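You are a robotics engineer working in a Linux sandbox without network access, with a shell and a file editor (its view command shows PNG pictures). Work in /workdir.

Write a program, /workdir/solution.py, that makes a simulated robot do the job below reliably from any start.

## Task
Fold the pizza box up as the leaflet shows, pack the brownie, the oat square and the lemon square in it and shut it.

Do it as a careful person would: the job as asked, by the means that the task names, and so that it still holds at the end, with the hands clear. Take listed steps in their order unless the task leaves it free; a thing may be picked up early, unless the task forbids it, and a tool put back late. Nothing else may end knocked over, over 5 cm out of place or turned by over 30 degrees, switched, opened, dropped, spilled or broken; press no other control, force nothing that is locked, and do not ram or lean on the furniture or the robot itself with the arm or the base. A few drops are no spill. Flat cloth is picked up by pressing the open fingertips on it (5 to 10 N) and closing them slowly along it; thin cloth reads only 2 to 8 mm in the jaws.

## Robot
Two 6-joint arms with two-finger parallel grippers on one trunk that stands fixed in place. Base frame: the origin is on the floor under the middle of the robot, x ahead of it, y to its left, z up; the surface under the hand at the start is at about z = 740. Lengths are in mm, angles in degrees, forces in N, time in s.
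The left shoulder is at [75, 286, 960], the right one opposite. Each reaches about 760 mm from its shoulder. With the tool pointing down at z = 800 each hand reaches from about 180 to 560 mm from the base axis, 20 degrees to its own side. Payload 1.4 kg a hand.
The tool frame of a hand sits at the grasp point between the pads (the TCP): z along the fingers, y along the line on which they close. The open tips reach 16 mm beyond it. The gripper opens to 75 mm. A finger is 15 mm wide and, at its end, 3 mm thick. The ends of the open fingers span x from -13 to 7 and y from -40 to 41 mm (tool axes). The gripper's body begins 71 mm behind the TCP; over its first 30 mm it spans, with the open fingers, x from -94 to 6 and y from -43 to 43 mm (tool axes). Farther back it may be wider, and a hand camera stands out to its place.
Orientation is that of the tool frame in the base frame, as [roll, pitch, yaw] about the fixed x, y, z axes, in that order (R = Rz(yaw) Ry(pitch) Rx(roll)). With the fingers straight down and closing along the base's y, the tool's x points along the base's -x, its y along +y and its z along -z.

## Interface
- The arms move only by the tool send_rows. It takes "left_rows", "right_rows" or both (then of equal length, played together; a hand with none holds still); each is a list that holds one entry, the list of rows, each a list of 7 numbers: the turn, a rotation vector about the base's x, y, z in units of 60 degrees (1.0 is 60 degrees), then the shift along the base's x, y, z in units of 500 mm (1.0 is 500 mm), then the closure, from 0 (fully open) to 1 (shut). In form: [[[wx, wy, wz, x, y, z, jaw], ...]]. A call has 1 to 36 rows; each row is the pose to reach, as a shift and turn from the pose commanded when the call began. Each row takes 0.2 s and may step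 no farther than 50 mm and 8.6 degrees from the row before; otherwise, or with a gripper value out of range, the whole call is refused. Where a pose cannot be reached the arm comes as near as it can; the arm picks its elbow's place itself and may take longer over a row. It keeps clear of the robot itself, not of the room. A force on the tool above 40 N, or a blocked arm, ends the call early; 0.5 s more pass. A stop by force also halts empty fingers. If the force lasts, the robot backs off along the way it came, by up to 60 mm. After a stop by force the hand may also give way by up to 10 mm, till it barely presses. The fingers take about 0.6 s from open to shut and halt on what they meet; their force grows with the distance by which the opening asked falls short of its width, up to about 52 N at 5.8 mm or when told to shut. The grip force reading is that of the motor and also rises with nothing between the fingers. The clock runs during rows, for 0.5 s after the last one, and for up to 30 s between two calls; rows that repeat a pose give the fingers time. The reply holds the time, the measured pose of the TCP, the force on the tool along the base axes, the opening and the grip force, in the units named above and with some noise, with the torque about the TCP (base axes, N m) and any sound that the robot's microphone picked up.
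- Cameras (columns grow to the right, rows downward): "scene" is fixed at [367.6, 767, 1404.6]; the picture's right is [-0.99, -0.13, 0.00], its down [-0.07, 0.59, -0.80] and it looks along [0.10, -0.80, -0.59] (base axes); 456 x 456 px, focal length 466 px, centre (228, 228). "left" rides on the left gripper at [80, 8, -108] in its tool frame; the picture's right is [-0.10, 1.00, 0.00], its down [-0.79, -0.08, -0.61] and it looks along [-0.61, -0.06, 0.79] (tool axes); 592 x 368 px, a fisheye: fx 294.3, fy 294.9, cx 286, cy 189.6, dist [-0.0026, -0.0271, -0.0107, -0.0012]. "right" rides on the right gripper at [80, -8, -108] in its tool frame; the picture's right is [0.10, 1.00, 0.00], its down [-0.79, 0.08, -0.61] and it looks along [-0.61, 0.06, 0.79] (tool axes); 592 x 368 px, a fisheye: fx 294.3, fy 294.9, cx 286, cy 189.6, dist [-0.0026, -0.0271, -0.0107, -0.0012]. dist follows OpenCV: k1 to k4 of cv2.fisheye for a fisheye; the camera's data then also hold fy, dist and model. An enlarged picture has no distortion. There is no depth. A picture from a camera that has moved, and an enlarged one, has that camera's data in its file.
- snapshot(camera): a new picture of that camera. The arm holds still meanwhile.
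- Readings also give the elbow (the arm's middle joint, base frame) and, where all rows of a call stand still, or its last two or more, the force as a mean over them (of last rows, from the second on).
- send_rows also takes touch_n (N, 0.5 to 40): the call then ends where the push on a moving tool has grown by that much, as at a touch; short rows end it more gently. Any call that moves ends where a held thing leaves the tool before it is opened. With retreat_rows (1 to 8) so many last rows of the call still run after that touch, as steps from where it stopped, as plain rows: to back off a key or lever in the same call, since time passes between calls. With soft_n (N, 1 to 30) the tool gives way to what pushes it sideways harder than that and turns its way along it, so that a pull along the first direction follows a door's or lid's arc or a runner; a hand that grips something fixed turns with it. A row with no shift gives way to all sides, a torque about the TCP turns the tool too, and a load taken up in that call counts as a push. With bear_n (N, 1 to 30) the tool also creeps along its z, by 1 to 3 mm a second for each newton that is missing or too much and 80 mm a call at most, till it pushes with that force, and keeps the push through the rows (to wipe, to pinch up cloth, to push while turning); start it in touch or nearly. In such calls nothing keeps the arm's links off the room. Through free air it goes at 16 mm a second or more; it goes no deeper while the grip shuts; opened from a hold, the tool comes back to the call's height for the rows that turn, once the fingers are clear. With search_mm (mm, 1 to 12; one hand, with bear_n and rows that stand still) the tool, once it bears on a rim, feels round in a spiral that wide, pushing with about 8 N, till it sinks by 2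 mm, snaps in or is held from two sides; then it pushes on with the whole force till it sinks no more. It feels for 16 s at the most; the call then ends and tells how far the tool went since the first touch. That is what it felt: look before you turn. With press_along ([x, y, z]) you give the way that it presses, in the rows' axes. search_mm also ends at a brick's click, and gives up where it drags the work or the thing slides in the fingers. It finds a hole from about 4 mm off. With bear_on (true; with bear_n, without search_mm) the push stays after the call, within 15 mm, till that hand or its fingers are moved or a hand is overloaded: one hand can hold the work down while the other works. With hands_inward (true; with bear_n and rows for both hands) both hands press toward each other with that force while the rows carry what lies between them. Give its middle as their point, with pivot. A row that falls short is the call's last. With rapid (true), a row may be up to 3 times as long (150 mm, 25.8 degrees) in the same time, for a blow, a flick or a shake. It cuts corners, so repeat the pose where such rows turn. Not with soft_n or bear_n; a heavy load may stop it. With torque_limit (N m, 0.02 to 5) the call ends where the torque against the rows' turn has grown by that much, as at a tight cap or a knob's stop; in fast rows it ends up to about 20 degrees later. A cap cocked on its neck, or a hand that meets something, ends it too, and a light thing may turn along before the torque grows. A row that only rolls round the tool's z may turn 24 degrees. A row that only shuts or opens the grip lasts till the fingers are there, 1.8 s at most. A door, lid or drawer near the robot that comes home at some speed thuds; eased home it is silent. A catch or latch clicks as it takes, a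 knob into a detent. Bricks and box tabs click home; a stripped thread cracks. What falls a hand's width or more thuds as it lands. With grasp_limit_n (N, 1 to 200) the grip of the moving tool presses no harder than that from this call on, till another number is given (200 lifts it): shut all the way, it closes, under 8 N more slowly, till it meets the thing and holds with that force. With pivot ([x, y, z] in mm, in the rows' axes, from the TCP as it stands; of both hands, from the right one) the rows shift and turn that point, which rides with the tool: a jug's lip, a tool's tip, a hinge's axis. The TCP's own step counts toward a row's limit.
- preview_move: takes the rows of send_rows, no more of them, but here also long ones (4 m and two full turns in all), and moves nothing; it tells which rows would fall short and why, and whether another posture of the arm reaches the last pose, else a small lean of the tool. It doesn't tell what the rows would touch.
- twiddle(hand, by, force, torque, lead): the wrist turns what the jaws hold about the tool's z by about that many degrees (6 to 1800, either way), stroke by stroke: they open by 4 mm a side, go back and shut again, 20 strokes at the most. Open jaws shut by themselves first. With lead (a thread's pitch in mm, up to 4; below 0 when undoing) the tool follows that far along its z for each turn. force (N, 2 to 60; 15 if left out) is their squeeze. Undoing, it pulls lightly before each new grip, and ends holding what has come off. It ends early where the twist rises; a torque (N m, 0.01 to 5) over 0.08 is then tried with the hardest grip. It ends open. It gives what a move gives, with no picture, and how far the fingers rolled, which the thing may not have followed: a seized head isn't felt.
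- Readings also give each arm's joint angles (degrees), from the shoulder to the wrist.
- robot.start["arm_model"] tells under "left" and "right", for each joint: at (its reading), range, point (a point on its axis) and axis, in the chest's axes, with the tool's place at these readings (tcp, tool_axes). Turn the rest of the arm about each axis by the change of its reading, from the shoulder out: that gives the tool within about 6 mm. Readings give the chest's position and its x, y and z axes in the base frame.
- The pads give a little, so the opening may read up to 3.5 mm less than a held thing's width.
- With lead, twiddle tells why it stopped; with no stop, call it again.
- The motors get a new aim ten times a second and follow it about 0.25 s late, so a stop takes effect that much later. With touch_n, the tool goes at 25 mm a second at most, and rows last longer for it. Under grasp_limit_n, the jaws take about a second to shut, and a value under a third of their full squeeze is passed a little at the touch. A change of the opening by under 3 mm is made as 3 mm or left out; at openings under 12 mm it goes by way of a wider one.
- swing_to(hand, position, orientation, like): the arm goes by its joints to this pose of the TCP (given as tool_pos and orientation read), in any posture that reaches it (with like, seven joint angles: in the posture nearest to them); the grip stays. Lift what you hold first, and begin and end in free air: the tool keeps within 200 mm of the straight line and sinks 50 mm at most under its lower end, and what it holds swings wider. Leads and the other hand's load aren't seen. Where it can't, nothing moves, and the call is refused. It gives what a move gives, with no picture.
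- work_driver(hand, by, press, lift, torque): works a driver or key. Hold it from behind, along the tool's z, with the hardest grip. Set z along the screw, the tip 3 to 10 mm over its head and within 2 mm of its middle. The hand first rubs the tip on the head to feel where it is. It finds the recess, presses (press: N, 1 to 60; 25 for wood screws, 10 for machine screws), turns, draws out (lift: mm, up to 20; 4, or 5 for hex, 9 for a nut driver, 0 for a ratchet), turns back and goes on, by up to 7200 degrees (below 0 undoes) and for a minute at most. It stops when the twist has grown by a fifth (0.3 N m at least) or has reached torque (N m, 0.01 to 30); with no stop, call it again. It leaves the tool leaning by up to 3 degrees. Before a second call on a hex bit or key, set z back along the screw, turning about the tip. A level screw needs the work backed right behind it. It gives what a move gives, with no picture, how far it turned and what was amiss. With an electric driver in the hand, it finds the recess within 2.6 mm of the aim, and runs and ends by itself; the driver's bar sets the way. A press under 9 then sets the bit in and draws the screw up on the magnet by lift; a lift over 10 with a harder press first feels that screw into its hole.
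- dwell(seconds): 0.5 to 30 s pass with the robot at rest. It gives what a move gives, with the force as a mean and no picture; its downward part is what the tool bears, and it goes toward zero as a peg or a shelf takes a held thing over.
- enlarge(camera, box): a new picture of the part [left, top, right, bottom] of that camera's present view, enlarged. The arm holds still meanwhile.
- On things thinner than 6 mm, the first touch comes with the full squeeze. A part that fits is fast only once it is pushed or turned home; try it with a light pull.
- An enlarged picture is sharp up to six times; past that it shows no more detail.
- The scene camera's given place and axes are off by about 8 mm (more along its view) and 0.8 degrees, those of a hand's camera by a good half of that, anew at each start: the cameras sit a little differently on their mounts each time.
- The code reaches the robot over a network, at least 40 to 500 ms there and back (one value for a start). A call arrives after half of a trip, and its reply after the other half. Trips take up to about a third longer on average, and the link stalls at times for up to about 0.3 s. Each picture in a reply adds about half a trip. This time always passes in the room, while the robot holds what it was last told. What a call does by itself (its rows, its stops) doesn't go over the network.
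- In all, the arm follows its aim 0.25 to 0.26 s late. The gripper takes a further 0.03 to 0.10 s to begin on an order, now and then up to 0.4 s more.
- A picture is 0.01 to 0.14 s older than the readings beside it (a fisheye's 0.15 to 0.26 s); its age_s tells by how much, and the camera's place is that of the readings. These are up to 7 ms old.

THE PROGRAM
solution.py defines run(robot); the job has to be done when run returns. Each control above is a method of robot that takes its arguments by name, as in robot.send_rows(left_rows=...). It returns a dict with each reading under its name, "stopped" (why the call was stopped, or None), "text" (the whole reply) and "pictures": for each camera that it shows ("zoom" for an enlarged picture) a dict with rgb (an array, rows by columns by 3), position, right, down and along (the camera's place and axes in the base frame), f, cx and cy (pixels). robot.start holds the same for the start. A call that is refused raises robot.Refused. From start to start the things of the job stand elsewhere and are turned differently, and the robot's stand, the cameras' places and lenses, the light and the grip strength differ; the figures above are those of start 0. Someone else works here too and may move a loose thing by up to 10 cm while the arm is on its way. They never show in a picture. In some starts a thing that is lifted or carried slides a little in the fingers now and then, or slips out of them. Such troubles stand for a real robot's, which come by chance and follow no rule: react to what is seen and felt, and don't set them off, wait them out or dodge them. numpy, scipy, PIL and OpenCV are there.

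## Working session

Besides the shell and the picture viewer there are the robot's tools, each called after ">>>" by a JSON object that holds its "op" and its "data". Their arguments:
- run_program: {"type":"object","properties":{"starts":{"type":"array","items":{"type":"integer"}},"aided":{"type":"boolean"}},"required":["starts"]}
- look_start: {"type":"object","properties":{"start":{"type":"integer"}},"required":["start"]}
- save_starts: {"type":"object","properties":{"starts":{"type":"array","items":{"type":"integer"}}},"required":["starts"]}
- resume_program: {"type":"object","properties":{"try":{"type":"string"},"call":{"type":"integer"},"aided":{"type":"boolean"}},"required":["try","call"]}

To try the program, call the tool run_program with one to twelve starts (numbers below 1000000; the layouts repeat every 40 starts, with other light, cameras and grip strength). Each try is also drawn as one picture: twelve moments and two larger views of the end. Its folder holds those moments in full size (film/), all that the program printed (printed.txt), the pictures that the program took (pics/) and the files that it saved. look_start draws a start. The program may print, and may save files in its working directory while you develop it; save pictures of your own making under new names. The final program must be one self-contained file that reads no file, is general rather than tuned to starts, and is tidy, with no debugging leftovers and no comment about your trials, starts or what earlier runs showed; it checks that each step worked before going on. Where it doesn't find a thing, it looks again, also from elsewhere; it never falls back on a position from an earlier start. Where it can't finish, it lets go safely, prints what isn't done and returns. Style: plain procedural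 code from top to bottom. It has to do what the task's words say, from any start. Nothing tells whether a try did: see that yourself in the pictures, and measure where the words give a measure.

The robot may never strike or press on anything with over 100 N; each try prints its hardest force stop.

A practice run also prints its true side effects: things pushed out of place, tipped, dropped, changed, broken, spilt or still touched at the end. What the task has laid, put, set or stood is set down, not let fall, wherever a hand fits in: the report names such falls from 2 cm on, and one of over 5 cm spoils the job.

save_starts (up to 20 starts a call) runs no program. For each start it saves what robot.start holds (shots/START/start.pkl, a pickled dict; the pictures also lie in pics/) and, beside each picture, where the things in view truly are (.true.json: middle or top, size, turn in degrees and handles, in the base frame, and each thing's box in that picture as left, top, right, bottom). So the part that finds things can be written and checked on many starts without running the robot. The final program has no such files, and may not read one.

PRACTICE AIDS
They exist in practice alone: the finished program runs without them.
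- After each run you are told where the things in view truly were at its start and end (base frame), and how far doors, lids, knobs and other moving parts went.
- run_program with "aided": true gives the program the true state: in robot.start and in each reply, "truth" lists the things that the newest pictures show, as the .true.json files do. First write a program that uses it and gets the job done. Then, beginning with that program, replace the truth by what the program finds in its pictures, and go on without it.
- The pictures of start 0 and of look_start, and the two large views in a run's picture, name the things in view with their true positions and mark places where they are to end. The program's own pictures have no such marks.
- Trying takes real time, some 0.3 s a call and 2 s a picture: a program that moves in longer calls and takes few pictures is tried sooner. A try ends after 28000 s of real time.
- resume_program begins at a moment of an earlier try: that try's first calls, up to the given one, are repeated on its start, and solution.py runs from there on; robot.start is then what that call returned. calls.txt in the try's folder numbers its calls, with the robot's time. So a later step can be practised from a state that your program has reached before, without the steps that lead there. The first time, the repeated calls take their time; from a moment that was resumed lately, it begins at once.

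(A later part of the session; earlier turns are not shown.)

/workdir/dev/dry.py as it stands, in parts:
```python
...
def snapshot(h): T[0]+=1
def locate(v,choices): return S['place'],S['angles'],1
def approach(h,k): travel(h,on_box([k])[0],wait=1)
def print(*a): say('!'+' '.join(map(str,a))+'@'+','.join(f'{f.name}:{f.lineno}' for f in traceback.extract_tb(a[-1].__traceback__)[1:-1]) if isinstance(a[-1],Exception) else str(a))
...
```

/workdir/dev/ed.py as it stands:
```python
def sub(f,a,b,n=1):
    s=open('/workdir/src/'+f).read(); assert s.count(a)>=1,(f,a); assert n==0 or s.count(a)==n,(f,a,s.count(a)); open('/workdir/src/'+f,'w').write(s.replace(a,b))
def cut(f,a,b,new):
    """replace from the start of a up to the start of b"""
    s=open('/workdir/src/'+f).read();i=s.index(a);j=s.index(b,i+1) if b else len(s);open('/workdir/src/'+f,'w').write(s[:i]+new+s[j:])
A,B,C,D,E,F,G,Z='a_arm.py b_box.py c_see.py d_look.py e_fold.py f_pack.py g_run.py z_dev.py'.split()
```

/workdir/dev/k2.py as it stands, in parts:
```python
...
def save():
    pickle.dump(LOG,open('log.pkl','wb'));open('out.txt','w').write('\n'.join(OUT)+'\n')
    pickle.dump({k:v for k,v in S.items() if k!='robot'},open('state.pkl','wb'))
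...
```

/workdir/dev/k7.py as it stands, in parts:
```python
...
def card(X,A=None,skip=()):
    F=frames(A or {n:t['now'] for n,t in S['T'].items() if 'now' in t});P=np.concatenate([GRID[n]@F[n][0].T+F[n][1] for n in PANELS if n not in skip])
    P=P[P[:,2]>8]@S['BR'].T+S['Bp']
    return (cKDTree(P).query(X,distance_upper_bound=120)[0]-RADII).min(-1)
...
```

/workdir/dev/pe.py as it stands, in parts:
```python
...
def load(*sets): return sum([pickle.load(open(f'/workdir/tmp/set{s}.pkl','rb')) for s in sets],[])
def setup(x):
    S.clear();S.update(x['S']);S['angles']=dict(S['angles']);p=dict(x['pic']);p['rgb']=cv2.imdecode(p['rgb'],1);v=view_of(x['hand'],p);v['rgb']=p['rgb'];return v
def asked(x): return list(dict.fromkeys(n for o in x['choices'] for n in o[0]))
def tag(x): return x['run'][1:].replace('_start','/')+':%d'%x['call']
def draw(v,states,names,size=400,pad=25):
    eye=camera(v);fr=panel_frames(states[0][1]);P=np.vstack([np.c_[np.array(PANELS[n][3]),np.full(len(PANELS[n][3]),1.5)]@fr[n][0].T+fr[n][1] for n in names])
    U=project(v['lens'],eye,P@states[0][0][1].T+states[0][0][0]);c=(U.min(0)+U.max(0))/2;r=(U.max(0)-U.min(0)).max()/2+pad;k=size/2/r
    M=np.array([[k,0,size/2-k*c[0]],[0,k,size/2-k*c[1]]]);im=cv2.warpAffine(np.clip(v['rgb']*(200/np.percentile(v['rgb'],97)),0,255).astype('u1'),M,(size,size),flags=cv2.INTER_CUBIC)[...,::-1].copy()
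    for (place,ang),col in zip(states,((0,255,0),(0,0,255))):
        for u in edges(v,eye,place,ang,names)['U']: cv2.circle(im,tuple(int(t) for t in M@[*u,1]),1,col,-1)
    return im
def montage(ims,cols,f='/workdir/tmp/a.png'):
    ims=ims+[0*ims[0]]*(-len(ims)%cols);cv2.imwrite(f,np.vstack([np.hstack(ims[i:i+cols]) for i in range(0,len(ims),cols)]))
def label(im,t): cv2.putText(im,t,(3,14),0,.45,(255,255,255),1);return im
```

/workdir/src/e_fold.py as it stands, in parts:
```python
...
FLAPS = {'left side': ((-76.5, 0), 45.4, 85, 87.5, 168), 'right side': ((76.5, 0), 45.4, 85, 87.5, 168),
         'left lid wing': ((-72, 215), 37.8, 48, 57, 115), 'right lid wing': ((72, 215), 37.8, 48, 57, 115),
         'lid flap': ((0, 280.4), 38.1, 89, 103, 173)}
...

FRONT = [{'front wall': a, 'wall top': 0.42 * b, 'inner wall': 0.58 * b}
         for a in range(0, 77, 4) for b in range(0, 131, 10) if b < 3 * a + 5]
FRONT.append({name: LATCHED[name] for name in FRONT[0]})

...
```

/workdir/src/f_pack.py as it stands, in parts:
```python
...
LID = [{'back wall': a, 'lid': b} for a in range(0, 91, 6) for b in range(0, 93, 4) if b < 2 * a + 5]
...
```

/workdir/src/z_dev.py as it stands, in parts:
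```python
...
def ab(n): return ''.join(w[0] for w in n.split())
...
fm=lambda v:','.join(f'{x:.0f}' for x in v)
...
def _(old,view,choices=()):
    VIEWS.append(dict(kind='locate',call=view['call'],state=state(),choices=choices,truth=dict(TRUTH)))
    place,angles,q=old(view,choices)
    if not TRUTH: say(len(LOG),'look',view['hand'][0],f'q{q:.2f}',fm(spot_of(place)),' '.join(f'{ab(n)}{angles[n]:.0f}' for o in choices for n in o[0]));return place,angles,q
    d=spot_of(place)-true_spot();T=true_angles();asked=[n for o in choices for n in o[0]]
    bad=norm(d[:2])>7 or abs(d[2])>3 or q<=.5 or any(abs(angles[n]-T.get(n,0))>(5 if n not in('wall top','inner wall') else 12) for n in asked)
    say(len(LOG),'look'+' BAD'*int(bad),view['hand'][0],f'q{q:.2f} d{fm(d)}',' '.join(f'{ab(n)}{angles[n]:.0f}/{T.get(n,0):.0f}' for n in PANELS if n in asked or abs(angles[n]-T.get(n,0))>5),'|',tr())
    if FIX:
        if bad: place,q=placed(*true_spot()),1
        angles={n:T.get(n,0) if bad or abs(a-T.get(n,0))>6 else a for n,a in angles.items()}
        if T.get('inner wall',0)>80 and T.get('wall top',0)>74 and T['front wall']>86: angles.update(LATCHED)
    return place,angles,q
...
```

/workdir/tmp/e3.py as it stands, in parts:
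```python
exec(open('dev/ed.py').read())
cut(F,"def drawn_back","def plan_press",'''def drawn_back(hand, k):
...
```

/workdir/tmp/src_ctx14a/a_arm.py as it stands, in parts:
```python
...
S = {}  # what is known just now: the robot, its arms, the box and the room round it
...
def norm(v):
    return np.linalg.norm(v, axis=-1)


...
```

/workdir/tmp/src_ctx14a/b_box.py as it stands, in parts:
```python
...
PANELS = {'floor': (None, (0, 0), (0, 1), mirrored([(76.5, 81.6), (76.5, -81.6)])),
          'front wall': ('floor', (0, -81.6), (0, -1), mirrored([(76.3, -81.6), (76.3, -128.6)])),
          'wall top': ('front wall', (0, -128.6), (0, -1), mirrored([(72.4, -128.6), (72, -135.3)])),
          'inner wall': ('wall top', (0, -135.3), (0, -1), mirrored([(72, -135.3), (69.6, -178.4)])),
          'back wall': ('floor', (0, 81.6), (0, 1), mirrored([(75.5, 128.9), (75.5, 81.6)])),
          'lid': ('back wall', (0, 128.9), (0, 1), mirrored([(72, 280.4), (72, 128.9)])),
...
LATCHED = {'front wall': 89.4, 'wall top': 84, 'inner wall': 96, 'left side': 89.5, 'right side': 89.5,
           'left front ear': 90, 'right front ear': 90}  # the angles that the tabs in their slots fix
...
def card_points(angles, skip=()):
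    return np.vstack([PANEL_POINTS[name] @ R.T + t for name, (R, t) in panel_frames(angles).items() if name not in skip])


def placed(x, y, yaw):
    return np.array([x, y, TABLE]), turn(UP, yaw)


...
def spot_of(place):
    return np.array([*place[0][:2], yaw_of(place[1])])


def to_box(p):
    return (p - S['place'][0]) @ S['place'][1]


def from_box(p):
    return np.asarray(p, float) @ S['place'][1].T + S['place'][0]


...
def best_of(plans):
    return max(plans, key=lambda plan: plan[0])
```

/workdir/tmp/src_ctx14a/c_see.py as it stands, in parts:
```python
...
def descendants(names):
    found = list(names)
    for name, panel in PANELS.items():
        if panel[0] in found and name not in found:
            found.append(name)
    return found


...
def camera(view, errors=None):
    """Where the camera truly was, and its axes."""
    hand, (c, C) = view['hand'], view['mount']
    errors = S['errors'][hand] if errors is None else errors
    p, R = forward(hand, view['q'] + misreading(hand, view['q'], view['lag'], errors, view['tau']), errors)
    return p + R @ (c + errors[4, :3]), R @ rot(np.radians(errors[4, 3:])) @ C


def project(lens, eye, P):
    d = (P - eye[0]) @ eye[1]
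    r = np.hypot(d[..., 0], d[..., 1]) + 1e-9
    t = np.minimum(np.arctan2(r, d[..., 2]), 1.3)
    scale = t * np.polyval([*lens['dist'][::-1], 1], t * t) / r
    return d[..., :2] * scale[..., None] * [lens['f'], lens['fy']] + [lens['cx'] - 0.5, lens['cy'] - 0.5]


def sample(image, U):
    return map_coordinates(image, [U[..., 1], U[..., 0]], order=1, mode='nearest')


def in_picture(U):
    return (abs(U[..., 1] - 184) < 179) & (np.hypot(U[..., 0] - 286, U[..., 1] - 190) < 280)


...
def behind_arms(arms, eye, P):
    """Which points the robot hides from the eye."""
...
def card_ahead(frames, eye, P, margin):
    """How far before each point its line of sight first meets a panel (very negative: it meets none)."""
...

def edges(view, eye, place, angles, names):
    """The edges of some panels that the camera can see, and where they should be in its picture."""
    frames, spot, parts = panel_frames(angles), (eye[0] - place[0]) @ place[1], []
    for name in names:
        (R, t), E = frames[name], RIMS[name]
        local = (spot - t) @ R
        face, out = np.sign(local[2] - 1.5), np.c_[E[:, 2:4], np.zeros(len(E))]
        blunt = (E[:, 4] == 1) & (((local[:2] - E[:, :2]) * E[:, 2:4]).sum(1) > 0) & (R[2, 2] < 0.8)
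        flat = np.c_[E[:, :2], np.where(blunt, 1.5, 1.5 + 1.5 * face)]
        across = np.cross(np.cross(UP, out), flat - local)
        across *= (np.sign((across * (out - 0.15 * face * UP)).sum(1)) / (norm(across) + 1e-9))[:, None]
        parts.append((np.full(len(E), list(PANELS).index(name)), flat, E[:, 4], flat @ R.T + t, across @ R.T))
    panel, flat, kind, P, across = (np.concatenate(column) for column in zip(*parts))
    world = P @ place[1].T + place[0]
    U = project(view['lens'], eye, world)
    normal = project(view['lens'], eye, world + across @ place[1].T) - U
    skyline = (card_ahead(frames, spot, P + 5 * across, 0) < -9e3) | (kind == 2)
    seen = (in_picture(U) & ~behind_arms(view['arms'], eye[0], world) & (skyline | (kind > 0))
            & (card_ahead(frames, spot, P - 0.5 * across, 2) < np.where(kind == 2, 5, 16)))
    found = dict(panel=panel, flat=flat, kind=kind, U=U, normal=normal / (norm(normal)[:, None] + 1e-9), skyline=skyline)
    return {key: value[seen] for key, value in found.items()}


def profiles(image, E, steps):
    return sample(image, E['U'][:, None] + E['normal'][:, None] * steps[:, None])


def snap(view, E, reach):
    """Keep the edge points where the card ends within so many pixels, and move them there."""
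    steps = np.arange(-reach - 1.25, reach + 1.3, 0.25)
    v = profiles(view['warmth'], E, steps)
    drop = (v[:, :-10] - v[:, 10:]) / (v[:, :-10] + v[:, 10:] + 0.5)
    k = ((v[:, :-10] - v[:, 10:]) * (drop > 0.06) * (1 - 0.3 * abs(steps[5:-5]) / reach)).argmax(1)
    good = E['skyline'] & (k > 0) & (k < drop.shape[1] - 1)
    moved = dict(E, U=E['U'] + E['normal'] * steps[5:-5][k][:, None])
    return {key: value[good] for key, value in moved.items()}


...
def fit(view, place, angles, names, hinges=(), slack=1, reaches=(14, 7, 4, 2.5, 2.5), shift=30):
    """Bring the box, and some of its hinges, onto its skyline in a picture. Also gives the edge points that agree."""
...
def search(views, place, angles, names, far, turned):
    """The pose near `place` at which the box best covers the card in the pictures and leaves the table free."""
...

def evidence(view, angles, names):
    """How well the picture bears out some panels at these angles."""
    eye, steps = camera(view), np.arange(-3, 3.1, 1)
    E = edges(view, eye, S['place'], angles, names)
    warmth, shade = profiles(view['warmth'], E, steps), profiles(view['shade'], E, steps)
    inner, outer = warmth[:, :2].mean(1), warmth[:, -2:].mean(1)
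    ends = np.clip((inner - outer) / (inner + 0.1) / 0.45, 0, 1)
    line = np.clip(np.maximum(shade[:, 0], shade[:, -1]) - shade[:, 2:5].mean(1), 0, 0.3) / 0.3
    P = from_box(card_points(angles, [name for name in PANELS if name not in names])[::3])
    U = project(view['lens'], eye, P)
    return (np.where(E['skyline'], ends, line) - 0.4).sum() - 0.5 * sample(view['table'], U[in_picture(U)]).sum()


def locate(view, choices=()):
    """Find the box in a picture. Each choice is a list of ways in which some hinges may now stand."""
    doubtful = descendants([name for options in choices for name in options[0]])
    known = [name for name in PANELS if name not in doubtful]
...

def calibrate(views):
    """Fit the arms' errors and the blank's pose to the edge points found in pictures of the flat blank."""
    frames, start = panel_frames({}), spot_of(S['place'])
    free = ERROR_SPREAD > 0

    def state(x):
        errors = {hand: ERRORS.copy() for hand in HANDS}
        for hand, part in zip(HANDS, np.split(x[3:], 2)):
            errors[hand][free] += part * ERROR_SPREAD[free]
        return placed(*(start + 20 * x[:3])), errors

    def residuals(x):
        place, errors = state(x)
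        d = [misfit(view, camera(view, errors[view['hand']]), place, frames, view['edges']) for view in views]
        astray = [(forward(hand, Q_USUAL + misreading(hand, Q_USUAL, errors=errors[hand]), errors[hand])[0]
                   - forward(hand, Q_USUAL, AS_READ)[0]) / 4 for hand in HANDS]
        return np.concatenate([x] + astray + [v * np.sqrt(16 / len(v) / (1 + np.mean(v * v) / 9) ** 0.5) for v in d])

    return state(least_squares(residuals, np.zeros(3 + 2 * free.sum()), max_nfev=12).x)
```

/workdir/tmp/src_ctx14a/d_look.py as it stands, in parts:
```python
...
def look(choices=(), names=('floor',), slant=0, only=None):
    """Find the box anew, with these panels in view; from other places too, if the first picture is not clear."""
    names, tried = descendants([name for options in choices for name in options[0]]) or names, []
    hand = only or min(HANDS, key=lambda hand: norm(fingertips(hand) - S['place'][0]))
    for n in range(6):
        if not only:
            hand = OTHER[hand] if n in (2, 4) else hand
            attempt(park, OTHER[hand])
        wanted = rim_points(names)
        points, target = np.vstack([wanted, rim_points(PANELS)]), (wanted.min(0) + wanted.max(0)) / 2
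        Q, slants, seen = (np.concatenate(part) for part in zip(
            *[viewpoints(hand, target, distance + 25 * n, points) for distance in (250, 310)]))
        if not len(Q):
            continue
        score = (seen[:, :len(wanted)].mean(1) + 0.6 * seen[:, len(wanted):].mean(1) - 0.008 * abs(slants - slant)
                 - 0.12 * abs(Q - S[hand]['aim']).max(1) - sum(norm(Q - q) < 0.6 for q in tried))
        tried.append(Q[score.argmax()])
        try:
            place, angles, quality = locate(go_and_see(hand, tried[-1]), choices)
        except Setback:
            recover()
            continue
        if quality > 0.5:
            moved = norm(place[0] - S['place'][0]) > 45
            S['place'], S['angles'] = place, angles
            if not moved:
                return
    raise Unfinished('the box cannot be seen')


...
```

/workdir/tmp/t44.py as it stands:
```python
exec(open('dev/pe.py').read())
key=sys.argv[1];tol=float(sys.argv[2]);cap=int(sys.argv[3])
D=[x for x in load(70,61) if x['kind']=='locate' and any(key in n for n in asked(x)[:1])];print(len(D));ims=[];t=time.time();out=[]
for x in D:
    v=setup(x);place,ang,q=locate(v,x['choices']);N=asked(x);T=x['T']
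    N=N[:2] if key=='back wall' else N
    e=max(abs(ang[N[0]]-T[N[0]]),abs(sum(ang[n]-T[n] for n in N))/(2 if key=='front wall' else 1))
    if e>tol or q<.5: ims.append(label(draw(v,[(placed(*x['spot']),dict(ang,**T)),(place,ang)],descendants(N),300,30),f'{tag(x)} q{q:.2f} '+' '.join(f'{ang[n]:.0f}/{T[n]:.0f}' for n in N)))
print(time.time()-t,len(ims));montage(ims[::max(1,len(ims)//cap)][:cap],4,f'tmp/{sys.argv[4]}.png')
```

View /workdir/tmp/a.png

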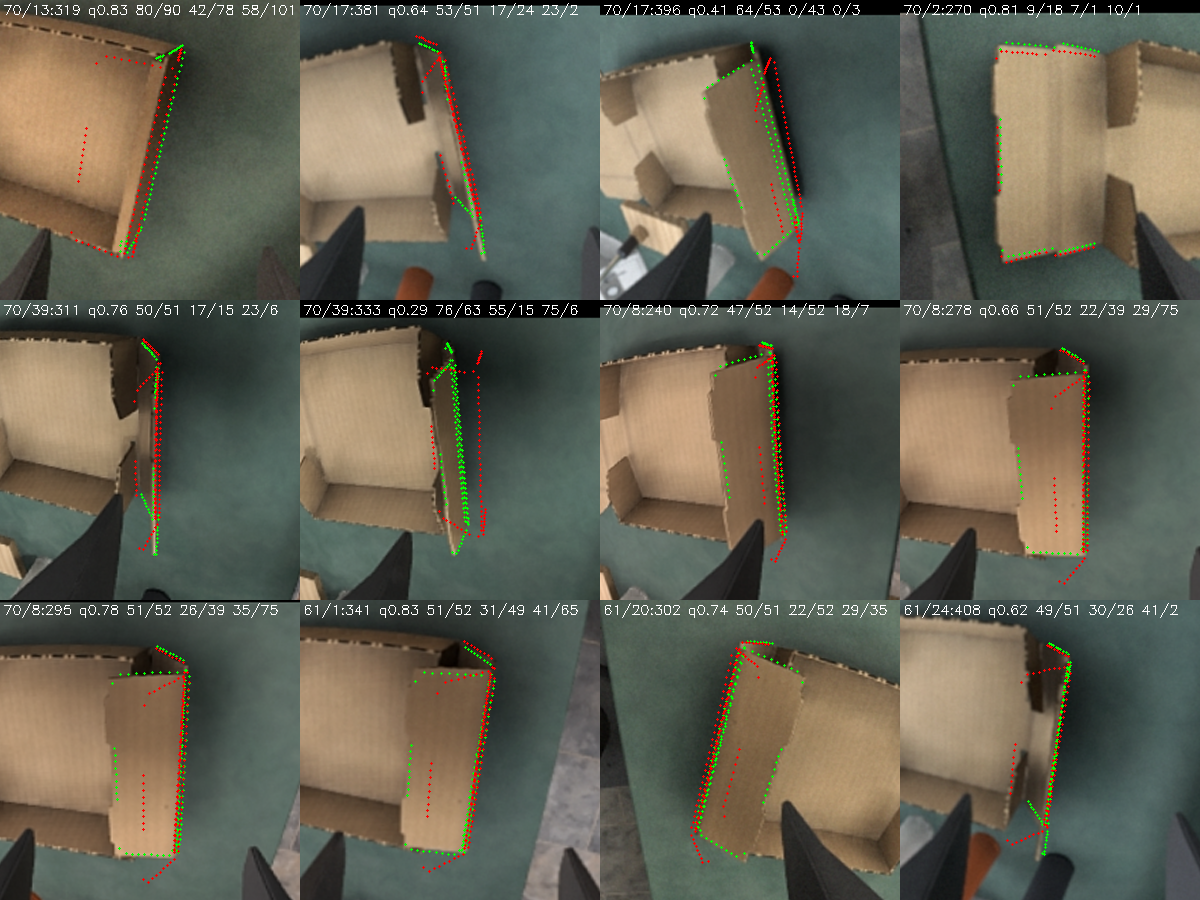

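View /workdir/tmp/b.png

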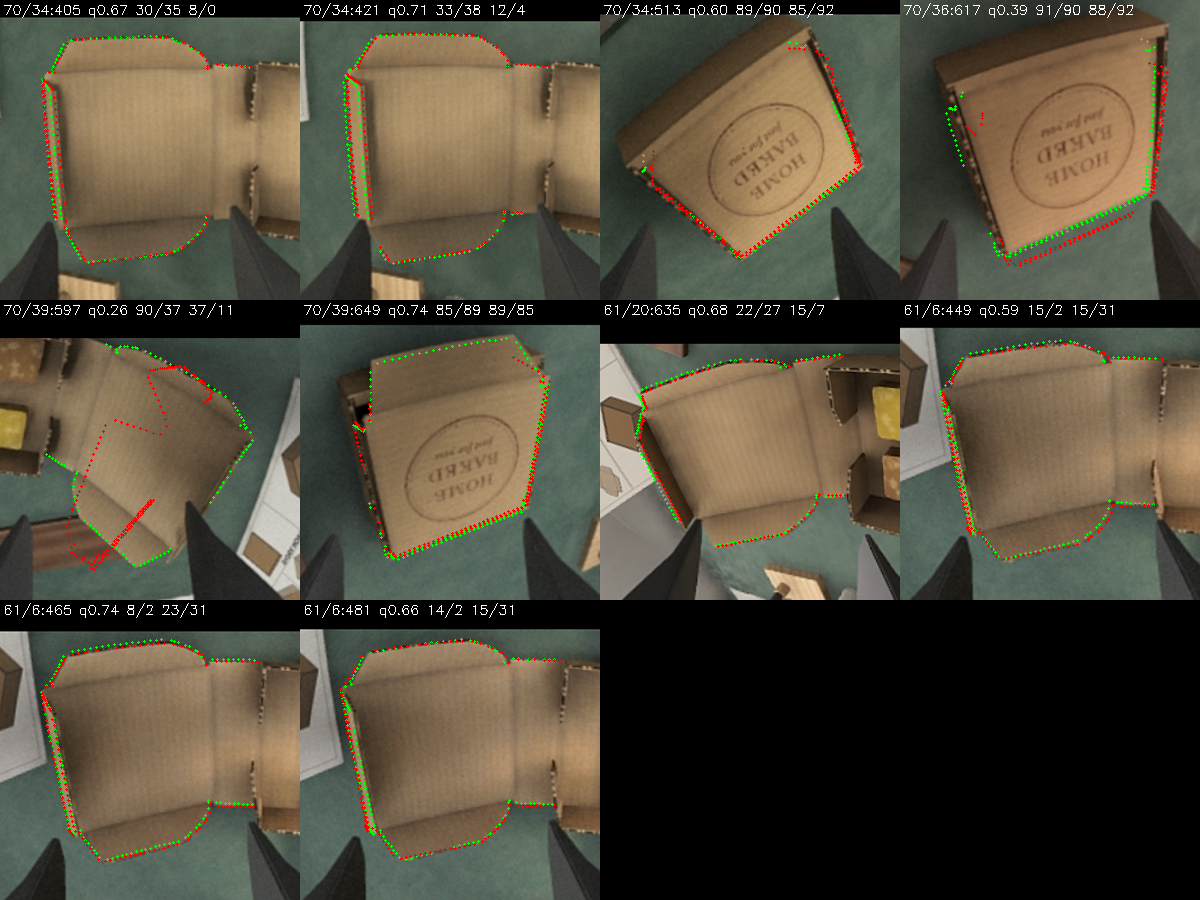

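```bash
cd /workdir; sed -i 's/e=max(abs(ang\[N\[0\]\]/N=N[:1] if key in("side","lid ") else N\n    e=max(abs(ang[N[0]]/' tmp/t44.py; (timeout 550 python3 tmp/t44.py "side" 4 12 a) & timeout 550 python3 tmp/t44.py "lid " 7 16 b; wait
```

```text
188
107.72486662864685 7
202
144.1852991580963 11
```

View /workdir/tmp/a.png

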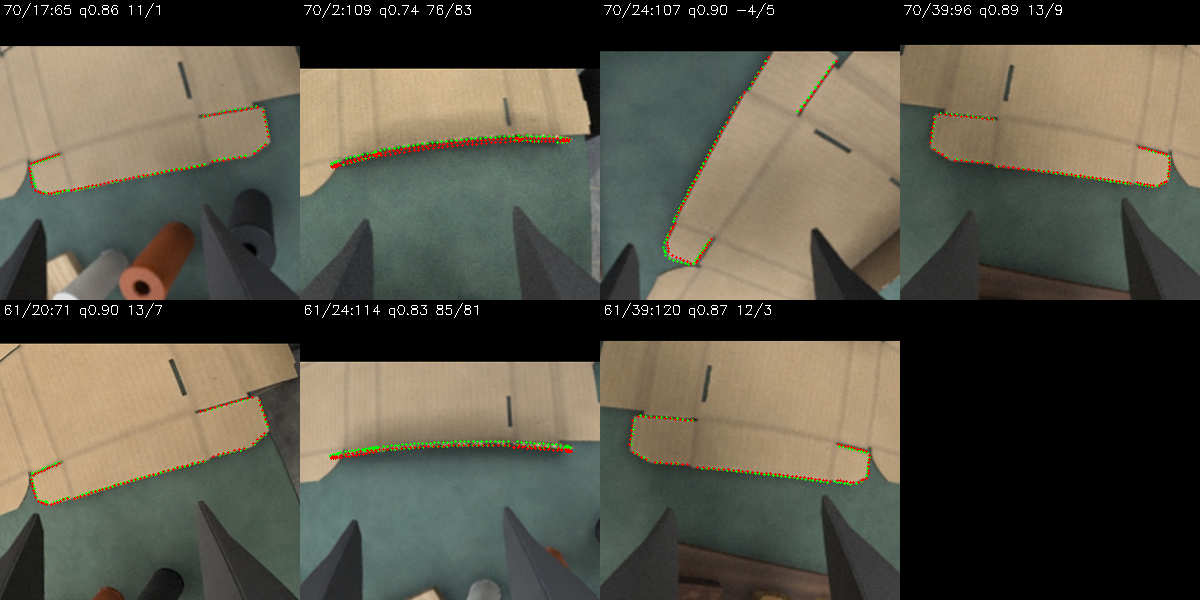

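View /workdir/tmp/b.png

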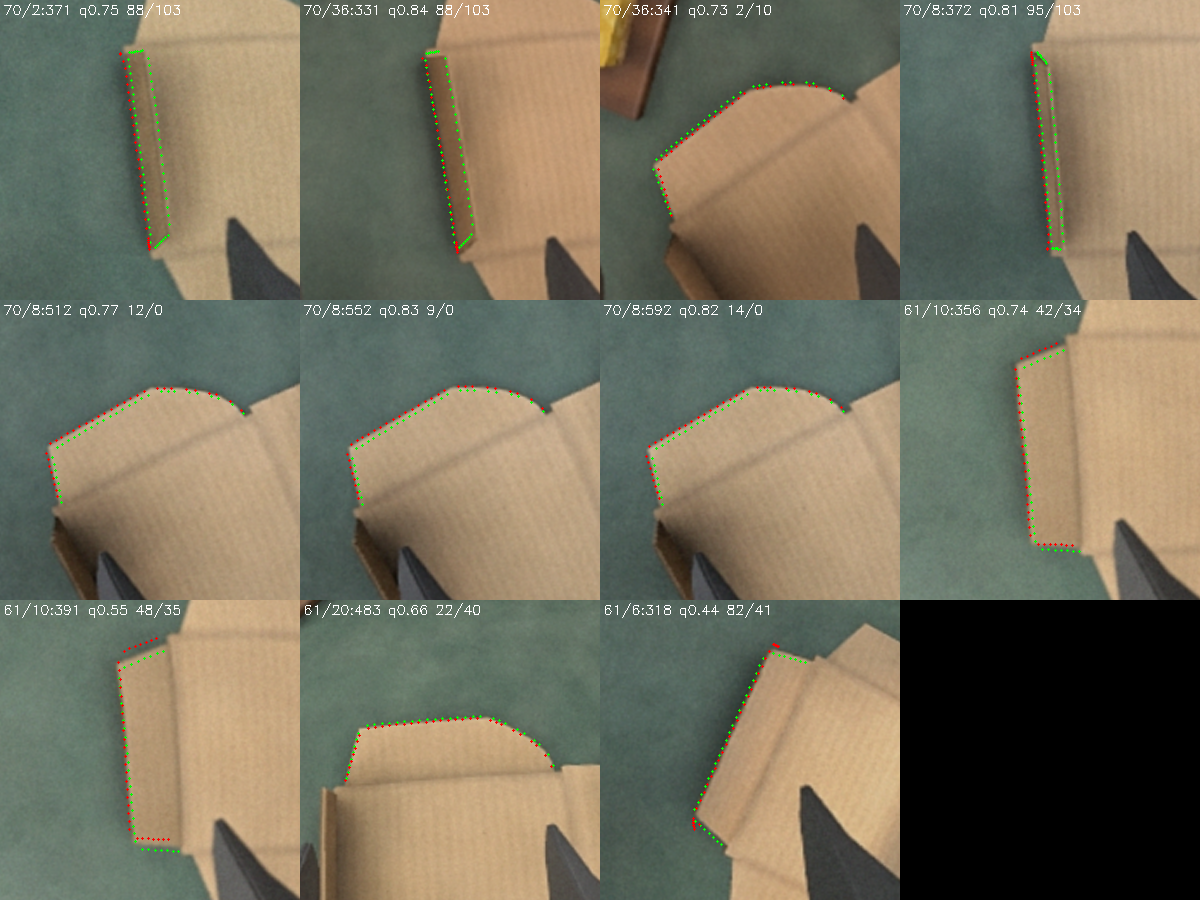

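```bash
cd /workdir; cat > tmp/t45.py <<'EOF'
exec(open('dev/pe.py').read())
src=open('src/c_see.py').read();src=src[src.index('def edges'):src.index('def profiles')]
src=src.replace(" & (skyline | (kind > 0))","").replace("E[:, 4], flat @ R.T + t, across @ R.T))","E[:, 4], flat @ R.T + t, across @ R.T,blunt,abs(E[:,2])))").replace("P, across = (np","P, across,blunt,fl = (np").replace("skyline=skyline)","skyline=skyline,blunt=blunt,fl=fl,P=P)")
exec(src.replace('def edges','def edges2'))
def feats(v,ang,names):
    eye=camera(v);E=edges2(v,eye,S['place'],ang,names);st=np.arange(-4.5,4.6,1.5)
    w,s=profiles(v['warmth'],E,st),profiles(v['shade'],E,st);T=dict(E,normal=E['normal'][:,::-1]*[1,-1]);a=profiles(v['shade'],T,st)
    inner,outer=w[:,1:3].mean(1),w[:,4:6].mean(1);spot=to_box(eye[0]);d=E['P']-spot;hit=spot+d*((3-spot[2])/d[:,2])[:,None]
    slot=(abs(abs(hit[:,0])-41.5)<21)&(abs(hit[:,1]+74.3)<6)
    return np.c_[E['skyline'],E['kind'],E['blunt'],E['fl']>.5,slot,(inner-outer)/(inner+.1),np.maximum(s[:,1],s[:,5])-s[:,3],np.minimum(s[:,1],s[:,5])-s[:,3],abs(s[:,1]-s[:,5]),
       abs(s[:,2]-s[:,4])-.5*(abs(s[:,0]-s[:,2])+abs(s[:,4]-s[:,6])),abs(np.diff(s[:,1:6])).max(1),abs(np.diff(a,2)).mean(1),a.std(1)]
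D=[x for x in load(70,61) if x['kind']=='locate' and x['choices'] and x['tilt']<2];R=[];dice=np.random.default_rng(0)
for x in D[int(sys.argv[1])::4]:
    v=setup(x);ang=dict(S['angles'],**{k:a for k,a in x['T'].items() if k in PANELS});pl,_,_,q=fit(v,placed(*x['spot']),ang,PANELS,reaches=(7,4,2.5))
    if q<.5: continue
    S['place']=pl;o=x['choices'][0];names=descendants(o[0]);f=feats(v,ang,names);R.append(np.c_[np.ones(len(f)),f])
    bad=[k for k in o if 8<abs(list(k.values())[0]-ang[names[0]])<40]
    for i in dice.choice(len(bad),3): f=feats(v,dict(ang,**bad[i]),names);R.append(np.c_[np.zeros(len(f)),f])
np.save(f'tmp/f{sys.argv[1]}.npy',np.vstack(R))
EOF
(timeout 550 python3 tmp/t45.py 0) & timeout 550 python3 tmp/t45.py 1; wait; cat > tmp/t46.py <<'EOF'
import numpy as np
F=np.vstack([np.load(f'/workdir/tmp/f{i}.npy') for i in(0,1)]);y=F[:,0]>0;sky,kind,blunt,fl,slot=F[:,1:6].T
N='ends lineM linem step sharp maxd dash2 dstd'.split()
for name,m in(('sky cut',(sky>0)&(kind==1)),('sky crease',(sky>0)&(kind==0)),('in blunt x',(sky==0)&(blunt>0)&(fl>0)),('in blunt y',(sky==0)&(blunt>0)&(fl==0)),('in cut',(sky==0)&(blunt==0)&(kind==1)),('in crease',(sky==0)&(kind==0))):
    m=m&(slot==0);print(name,(m&y).sum(),(m&~y).sum())
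    for i,n in enumerate(N):
        a,b=F[m&y,6+i],F[m&~y,6+i];auc=(np.searchsorted(np.sort(b),a)/len(b)).mean()
        if auc>.66: print('   ',n,f'auc{auc:.2f}',np.percentile(a,[10,30,50,80]).round(3),np.percentile(b,[30,50,70,90]).round(3))
EOF
python3 tmp/t46.py
```

```text
sky cut 10304 29553
    ends auc0.91 [0.483 0.579 0.614 0.656] [-0.016  0.012  0.158  0.568]
    lineM auc0.84 [0.12  0.265 0.346 0.512] [0.012 0.034 0.082 0.372]
    step auc0.92 [0.383 0.712 0.818 1.005] [0.037 0.086 0.23  0.695]
    sharp auc0.92 [0.154 0.388 0.485 0.636] [-0.025 -0.003  0.016  0.311]
    maxd auc0.89 [0.212 0.315 0.365 0.462] [0.023 0.044 0.149 0.352]
    dash2 auc0.80 [0.011 0.022 0.04  0.094] [0.008 0.012 0.018 0.049]
    dstd auc0.77 [0.016 0.034 0.063 0.147] [0.01  0.017 0.031 0.112]
sky crease 2793 9165
    ends auc0.91 [0.161 0.411 0.493 0.598] [-0.034 -0.003  0.034  0.34 ]
    lineM auc0.78 [0.03  0.095 0.185 0.413] [0.02  0.043 0.076 0.237]
    step auc0.90 [0.195 0.48  0.602 0.79 ] [0.036 0.072 0.126 0.401]
    sharp auc0.72 [-0.199  0.025  0.146  0.355] [-0.024 -0.004  0.011  0.061]
    maxd auc0.90 [0.122 0.228 0.282 0.386] [0.024 0.04  0.066 0.23 ]
in blunt x 947 4967
    lineM auc0.78 [-0.023  0.114  0.223  0.471] [0.019 0.032 0.055 0.114]
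    step auc0.85 [0.059 0.225 0.461 0.862] [0.042 0.064 0.098 0.222]
    sharp auc0.69 [-0.136 -0.008  0.139  0.41 ] [-0.016 -0.002  0.012  0.052]
    maxd auc0.94 [0.104 0.194 0.281 0.402] [0.022 0.031 0.047 0.135]
    dash2 auc0.95 [0.025 0.048 0.079 0.121] [0.008 0.011 0.014 0.032]
    dstd auc0.91 [0.041 0.076 0.112 0.183] [0.01  0.015 0.026 0.076]
in blunt y 645 1726
    lineM auc0.87 [0.044 0.143 0.19  0.315] [0.014 0.029 0.047 0.117]
    step auc0.80 [0.081 0.193 0.297 0.463] [0.037 0.063 0.118 0.435]
    sharp auc0.67 [-0.093 -0.005  0.091  0.245] [-0.014  0.001  0.017  0.077]
    maxd auc0.85 [0.087 0.132 0.173 0.266] [0.02  0.03  0.052 0.222]
    dash2 auc0.69 [0.006 0.01  0.016 0.041] [0.006 0.009 0.013 0.038]
in cut 3168 8666
in crease 12284 34953
    lineM auc0.67 [0.039 0.059 0.076 0.142] [0.034 0.055 0.078 0.139]
```

```bash
cd /workdir; cat > tmp/e4.py <<'EOF'
exec(open('dev/ed.py').read())
sub(C,"""across @ R.T))
    panel, flat, kind, P, across = (""","""across @ R.T, blunt))
    panel, flat, kind, P, across, blunt = (""")
sub(C,"""    skyline = (card_ahead(frames, spot, P + 5 * across, 0) < -9e3) | (kind == 2)
    seen = (in_picture(U) & ~behind_arms(view['arms'], eye[0], world) & (skyline | (kind > 0))
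""","""    drop = -card_ahead(frames, spot, P + 5 * across, 0)
    skyline = (drop > 9e3) | (kind == 2)
    seen = (in_picture(U) & ~behind_arms(view['arms'], eye[0], world) & (skyline | blunt | (drop > 14))
""")
sub(C,"""    found = dict(panel=panel, flat=flat, kind=kind, U=U, normal=normal / (norm(normal)[:, None] + 1e-9), skyline=skyline)
""","""    below = P + (P - spot) * (3 - P[:, 2:]) / (P[:, 2:] - spot[2])
    found = dict(panel=panel, flat=flat, kind=kind, U=U, normal=normal / (norm(normal)[:, None] + 1e-9), skyline=skyline,
                 blunt=blunt, at_slot=(abs(abs(below[:, 0]) - 41.5) < 21) & (abs(below[:, 1] + 74.3) < 6))
""")
cut(C,"def evidence","def locate",'''def evidence(view, angles, names):
    """How well the picture bears out some panels at these angles: they end against the table, or stand out from other card."""
    eye, steps = camera(view), np.arange(-3, 3.1, 1.5)
    E = edges(view, eye, S['place'], angles, names)
    warmth, jump = profiles(view['warmth'], E, steps), abs(np.diff(profiles(view['shade'], E, steps))).max(1)
    inner, outer = warmth[:, :2].mean(1), warmth[:, -2:].mean(1)
    ends = np.clip(np.maximum((inner - outer) / (inner + 0.1) / 0.45, jump / J0), 0, 1) - B0
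    marks = (np.clip((jump - 0.025) / np.where(E['blunt'], J1, J2), 0, 1) - np.where(E['blunt'], B1, B2)) * ~E['at_slot']
    crowd = np.exp(-norm(E['U'][:, None] - E['U']) ** 2 / 18).sum(1)
    P = from_box(card_points(angles, [name for name in PANELS if name not in names])[::3])
    U = project(view['lens'], eye, P)
    return (np.where(E['skyline'], ends, marks * np.where(E['blunt'], 1, W2)) / crowd).sum() - WT * sample(view['table'], U[in_picture(U)]).sum()
J0=.6;B0=.5;J1=.13;J2=.06;B1=.45;B2=.4;W2=.7;WT=.35


''')
EOF
python3 tmp/e4.py; cat > tmp/t47.py <<'EOF'
# evaluate locate: t47.py key part nparts [overrides]
exec(open('dev/pe.py').read())
keys=sys.argv[1].split(',');part,parts=int(sys.argv[2]),int(sys.argv[3]);exec(' '.join(sys.argv[4:]))
D=[x for x in load(70,61) if x['kind']=='locate' and x['tilt']<3 and any(k in (asked(x)+['none'])[0] for k in keys)][part::parts];t=time.time();R={};bad=[]
for x in D:
    v=setup(x);N=asked(x);ch=x['choices'];k=[k for k in keys if k in (N+['none'])[0]][0]
    if k=='front wall': ch=[FRONT]
    if k=='back wall': ch=LIDS if 'LIDS' in globals() else [LID] if len(N)==2 else ch
    if k=='ear' and 'ear_choices' in globals(): ch=ear_choices(N[0])
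    place,ang,q=locate(v,ch);T=x['T'];d=spot_of(place)-x['spot']
    e=[ang[N[0]]-T[N[0]]] if N else [0]
    if k=='front wall': e+=[sum(ang[n]-T[n] for n in N[1:])/3]
    if k=='back wall': e=[sum(ang[n]-T[n] for n in N[:2]),e[0]/2]
    if k=='ear': e+=[ang[N[1]]-T[N[1]]]
    R.setdefault(k,[]).append(e+[norm(d[:2]),100*q])
    if max(map(abs,e))>(6 if not N or T[N[0]]>25 else 10) or q<=.5 or norm(d[:2])>9: bad.append(f'{tag(x)} q{q:.2f} d{norm(d[:2]):.0f} '+' '.join(f'{ang[n]:.0f}/{T[n]:.0f}' for n in N[:3]))
for k,r in R.items(): print(k,len(r),' | '.join(fm(v) for v in np.percentile(r,[0,10,50,90,100],0).T))
print('  '+'; '.join(bad),f'({time.time()-t:.0f}s)')
EOF
(timeout 570 python3 tmp/t47.py "ear,back wall" 0 1) & timeout 570 python3 tmp/t47.py "lid " 0 1; wait
```

```text
lid  202 -14,-0,2,4,41 | 0,1,2,4,22 | 44,65,80,85,87
  70/2:371 q0.70 d5 90/103; 70/8:512 q0.77 d1 12/0; 70/8:592 q0.81 d1 12/0; 61/10:391 q0.55 d6 48/35; 61/3:418 q0.66 d1 104/98; 61/6:318 q0.44 d22 82/41 (97s)
ear 132 -5,-2,-0,3,93 | -14,-1,0,1,10 | 0,1,2,3,53 | 24,80,85,88,90
back wall 21 -3,-0,1,3,127 | -3,-2,0,3,23 | 1,1,2,6,140 | 19,42,77,84,85
  70/17:196 q0.24 d53 94/1 70/84; 70/30:220 q0.25 d15 82/1 94/84; 70/34:499 q0.42 d4 93/90 72/71 91/87; 70/36:617 q0.39 d20 91/90 88/92 91/88; 70/39:597 q0.19 d140 83/37 92/11 91/58 (114s)
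```

```bash
cd /workdir; cat > tmp/e5.py <<'EOF'
exec(open('dev/ed.py').read())
cut(E,"FRONT = [","FRONT.append","""FRONT = [{'front wall': a, 'wall top': min(share * b, 52), 'inner wall': b - min(share * b, 52)}
         for a in range(0, 67, 3) for b in range(0, 131, 5) for share in (0.4, 0.9)[:1 + (b > 20)] if b < 3 * a - 30 or b < 6]
""")
EOF
python3 tmp/e5.py; (timeout 570 python3 tmp/t47.py "front wall" 0 2) & timeout 570 python3 tmp/t47.py "front wall" 1 2; wait
cat > tmp/t48.py <<'EOF'
exec(open('dev/pe.py').read())
D={tag(x):x for x in load(70,61) if x['kind']==sys.argv[1]};ims=[]
for t in sys.argv[2:]:
    x=D[t];v=setup(x);before=(S['place'],dict(S['angles']));place,ang,q=locate(v,x['choices']) if sys.argv[1]=='locate' else (*before,0)
    T={k:a for k,a in x['T'].items() if k in PANELS};print(t,fm(spot_of(before[0])-x['spot']),x['tilt'],[f'{ab(n)}{before[1][n]:.0f}/{a:.0f}' for n,a in T.items() if abs(a-before[1][n])>5])
    ims.append(label(draw(v,[(placed(*x['spot']),dict(ang,**T)),(place,ang)],list(PANELS),400,10),f'{t} q{q:.2f}'))
montage(ims,3)
EOF
timeout 200 python3 tmp/t48.py locate 70/17:196 70/30:220 70/34:499 70/36:617 70/39:597 61/6:318
```

```text
front wall 26 -3,-3,-0,9,27 | -6,-1,1,14,53 | 1,1,2,7,29 | 21,60,82,90,92
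  70/17:396 q0.49 d15 62/53 52/43 58/3; 70/17:439 q0.70 d7 53/53 52/51 78/6; 70/39:333 q0.21 d29 89/63 84/15 96/6; 61/24:322 q0.61 d7 61/51 5/29 6/1; 61/24:365 q0.63 d5 61/51 6/27 6/1 (59s)
front wall 26 -7,-2,-0,1,4 | -3,-1,0,4,13 | 1,1,3,5,7 | 60,61,79,89,92
  70/8:240 q0.72 d5 45/52 49/52 47/7; 61/20:302 q0.77 d1 49/51 46/52 71/35 (60s)
70/17:196 14,25,-13 0 []
70/30:220 10,21,-13 0 ['rs83/76']
70/34:499 10,5,5 0 ['rbe84/90', 'lbe85/90', 'rlw51/87', 'llw47/87']
70/36:617 -5,2,-0 0 []
70/39:597 -13,-39,12 0 ['iw96/91', 'lf103/84']
61/6:318 38,3,-1 0 []
```

View /workdir/tmp/a.png

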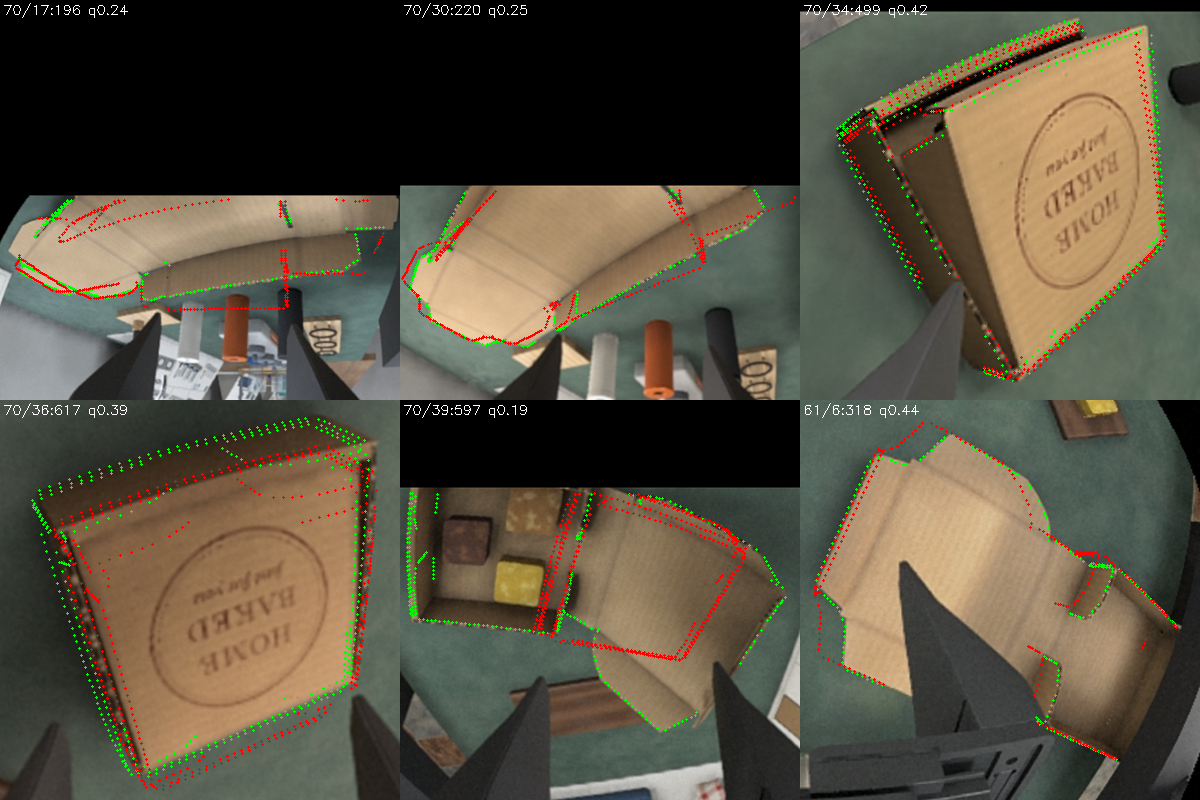

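```bash
cd /workdir; cat > tmp/e6.py <<'EOF'
exec(open('dev/ed.py').read())
sub(C,"""    v = profiles(view['warmth'], E, steps)
    drop = (v[:, :-10] - v[:, 10:]) / (v[:, :-10] + v[:, 10:] + 0.5)
    k = ((v[:, :-10] - v[:, 10:]) * (drop > 0.06) * (1 - 0.3 * abs(steps[5:-5]) / reach)).argmax(1)
""","""    v, beyond = profiles(view['warmth'], E, steps), profiles(view['card'], E, steps[5:-5] + 3.5) * (E['kind'][:, None] < 2)
    drop = (v[:, :-10] - v[:, 10:]) / (v[:, :-10] + v[:, 10:] + 0.5)
    k = ((v[:, :-10] - v[:, 10:]) * (drop > 0.06) * (1 - 0.85 * beyond) * (1 - 0.3 * abs(steps[5:-5]) / reach)).argmax(1)
""")
cut(C,"def locate","def calibrate",'''def settle(view, choices):
    """Choose how the hinges stand, with the box at its supposed place, and fit it all to the picture."""
    angles = dict(S['angles'])
    for options in choices:
        names = descendants(options[0])
        angles.update(max(options, key=lambda option: evidence(view, dict(angles, **option), names)))
    if angles['inner wall'] == LATCHED['inner wall']:
        angles.update(LATCHED)
    hinges = [name for name, panel in PANELS.items() if angles[name] != LATCHED.get(name)
              and (angles[name] > 5 or angles.get(panel[0], 0) > 60)]
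    place, angles, _, quality = fit(view, S['place'], angles, PANELS, hinges, 1, (4, 2.5, 2.5))
    return quality, placed(*spot_of(place)), angles


def locate(view, choices=()):
    """Find the box in a picture: how surely, its place and its angles. Each choice lists ways in which hinges may stand."""
    doubtful = descendants([name for options in choices for name in options[0]])
    known, before, results = [name for name in PANELS if name not in doubtful], S['place'], []
    for far, names in product((False, True), (known, PANELS)[:1 + bool(doubtful)]):
        start = search([view], before, S['angles'], names, 130, 36) if far else before
        S['place'] = fit(view, start, S['angles'], names)[0]
        results.append(settle(view, choices))
        if results[-1][0] > 0.7:
            break
    S['place'] = before
    return best_of(results)


''')
sub(D,"place, angles, quality = locate(","quality, place, angles = locate(")
sub(Z,"place,angles,q=old(view,choices)","q,place,angles=old(view,choices)")
sub(Z,"return place,angles,q","return q,place,angles",2)
for f in('t47','t48'):
    s=open(f'tmp/{f}.py').read().replace('place,ang,q=locate','q,place,ang=locate').replace('(*before,0)','(0,*before)');open(f'tmp/{f}.py','w').write(s)
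EOF
python3 tmp/e6.py; (timeout 570 python3 tmp/t47.py "back wall,side" 0 1) & timeout 570 python3 tmp/t47.py "none,lid " 0 1; wait
```

```text
side 188 -10,-1,0,1,15 | 0,1,1,3,5 | 69,76,87,89,91
back wall 21 -4,-0,1,1,3 | -3,-2,0,2,3 | 1,1,2,3,6 | 52,69,78,84,86
  61/24:114 q0.75 d3 90/81; 61/34:95 q0.77 d5 91/76; 61/39:110 q0.73 d2 74/84 (174s)
none 199 0,0,0,0,0 | 0,1,2,3,4 | 51,58,75,88,91
lid  202 -14,-1,2,4,12 | 0,1,2,4,5 | 50,65,80,85,87
  70/2:371 q0.70 d5 90/103; 70/8:512 q0.77 d1 12/0; 70/8:592 q0.81 d1 12/0; 61/3:418 q0.66 d1 104/98; 61/3:449 q0.50 d1 57/57 (296s)
```

```bash
cd /workdir; cat > tmp/t49.py <<'EOF'
exec(open('dev/pe.py').read())
D=[x for x in load(70,61) if x['kind']=='locate' and x['tilt']<3 and len(asked(x))==1][int(sys.argv[1])::2];R=[]
for x in D:
    n=asked(x)[0];T=x['T'][n]
    if T<25: continue
    v=setup(x);q,place,ang=locate(v,x['choices']);S['place']=place;e=to_box(camera(v)[0])-[*FLAPS[n][0],0];out=np.array([*PANELS[n][2],0])
    R.append([list(FLAPS).index(n)//2,T,np.degrees(np.arctan2(e[2],e@out))-T,ang[n]-T])
np.save(f'tmp/g{sys.argv[1]}.npy',R)
EOF
(timeout 550 python3 tmp/t49.py 0) & timeout 550 python3 tmp/t49.py 1; wait; python3 - <<'EOF'
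import numpy as np
R=np.vstack([np.load(f'/workdir/tmp/g{i}.npy') for i in(0,1)])
for k,n in enumerate(('side','wing','tuck')):
  for a,b in((25,60),(60,120)):
    r=R[(R[:,0]==k)&(R[:,1]>=a)&(R[:,1]<b)];o=[]
    for lo,hi in zip((-90,-25,-12,-4,4,12,25,40,60),(-25,-12,-4,4,12,25,40,60,150)):
        e=r[(r[:,2]>=lo)&(r[:,2]<hi),3]
        if len(e): o.append(f'[{lo},{hi}] n{len(e)} {e.mean():.1f}±{e.std():.1f}')
    print(n,a,' '.join(o))
EOF
```

```text
side 25 [12,25] n16 0.5±0.2 [25,40] n44 0.6±0.8 [40,60] n22 0.6±1.0 [60,150] n4 -0.2±0.8
side 60 [-12,-4] n1 5.7±0.0 [-4,4] n19 -0.6±3.6 [4,12] n37 0.6±2.4 [12,25] n25 0.5±0.3
wing 25 [12,25] n7 0.9±0.7 [25,40] n18 0.7±1.0 [40,60] n12 -0.1±1.2 [60,150] n1 3.1±0.0
wing 60 
tuck 25 [12,25] n1 1.0±0.0 [25,40] n7 1.3±1.6 [40,60] n49 2.5±1.0 [60,150] n16 3.3±1.2
tuck 60 [-25,-12] n4 -2.4±6.7 [-12,-4] n3 2.8±0.3 [-4,4] n3 2.6±3.5 [4,12] n1 -0.9±0.0 [12,25] n6 1.3±0.4 [25,40] n4 1.1±0.7 [40,60] n1 1.7±0.0
```

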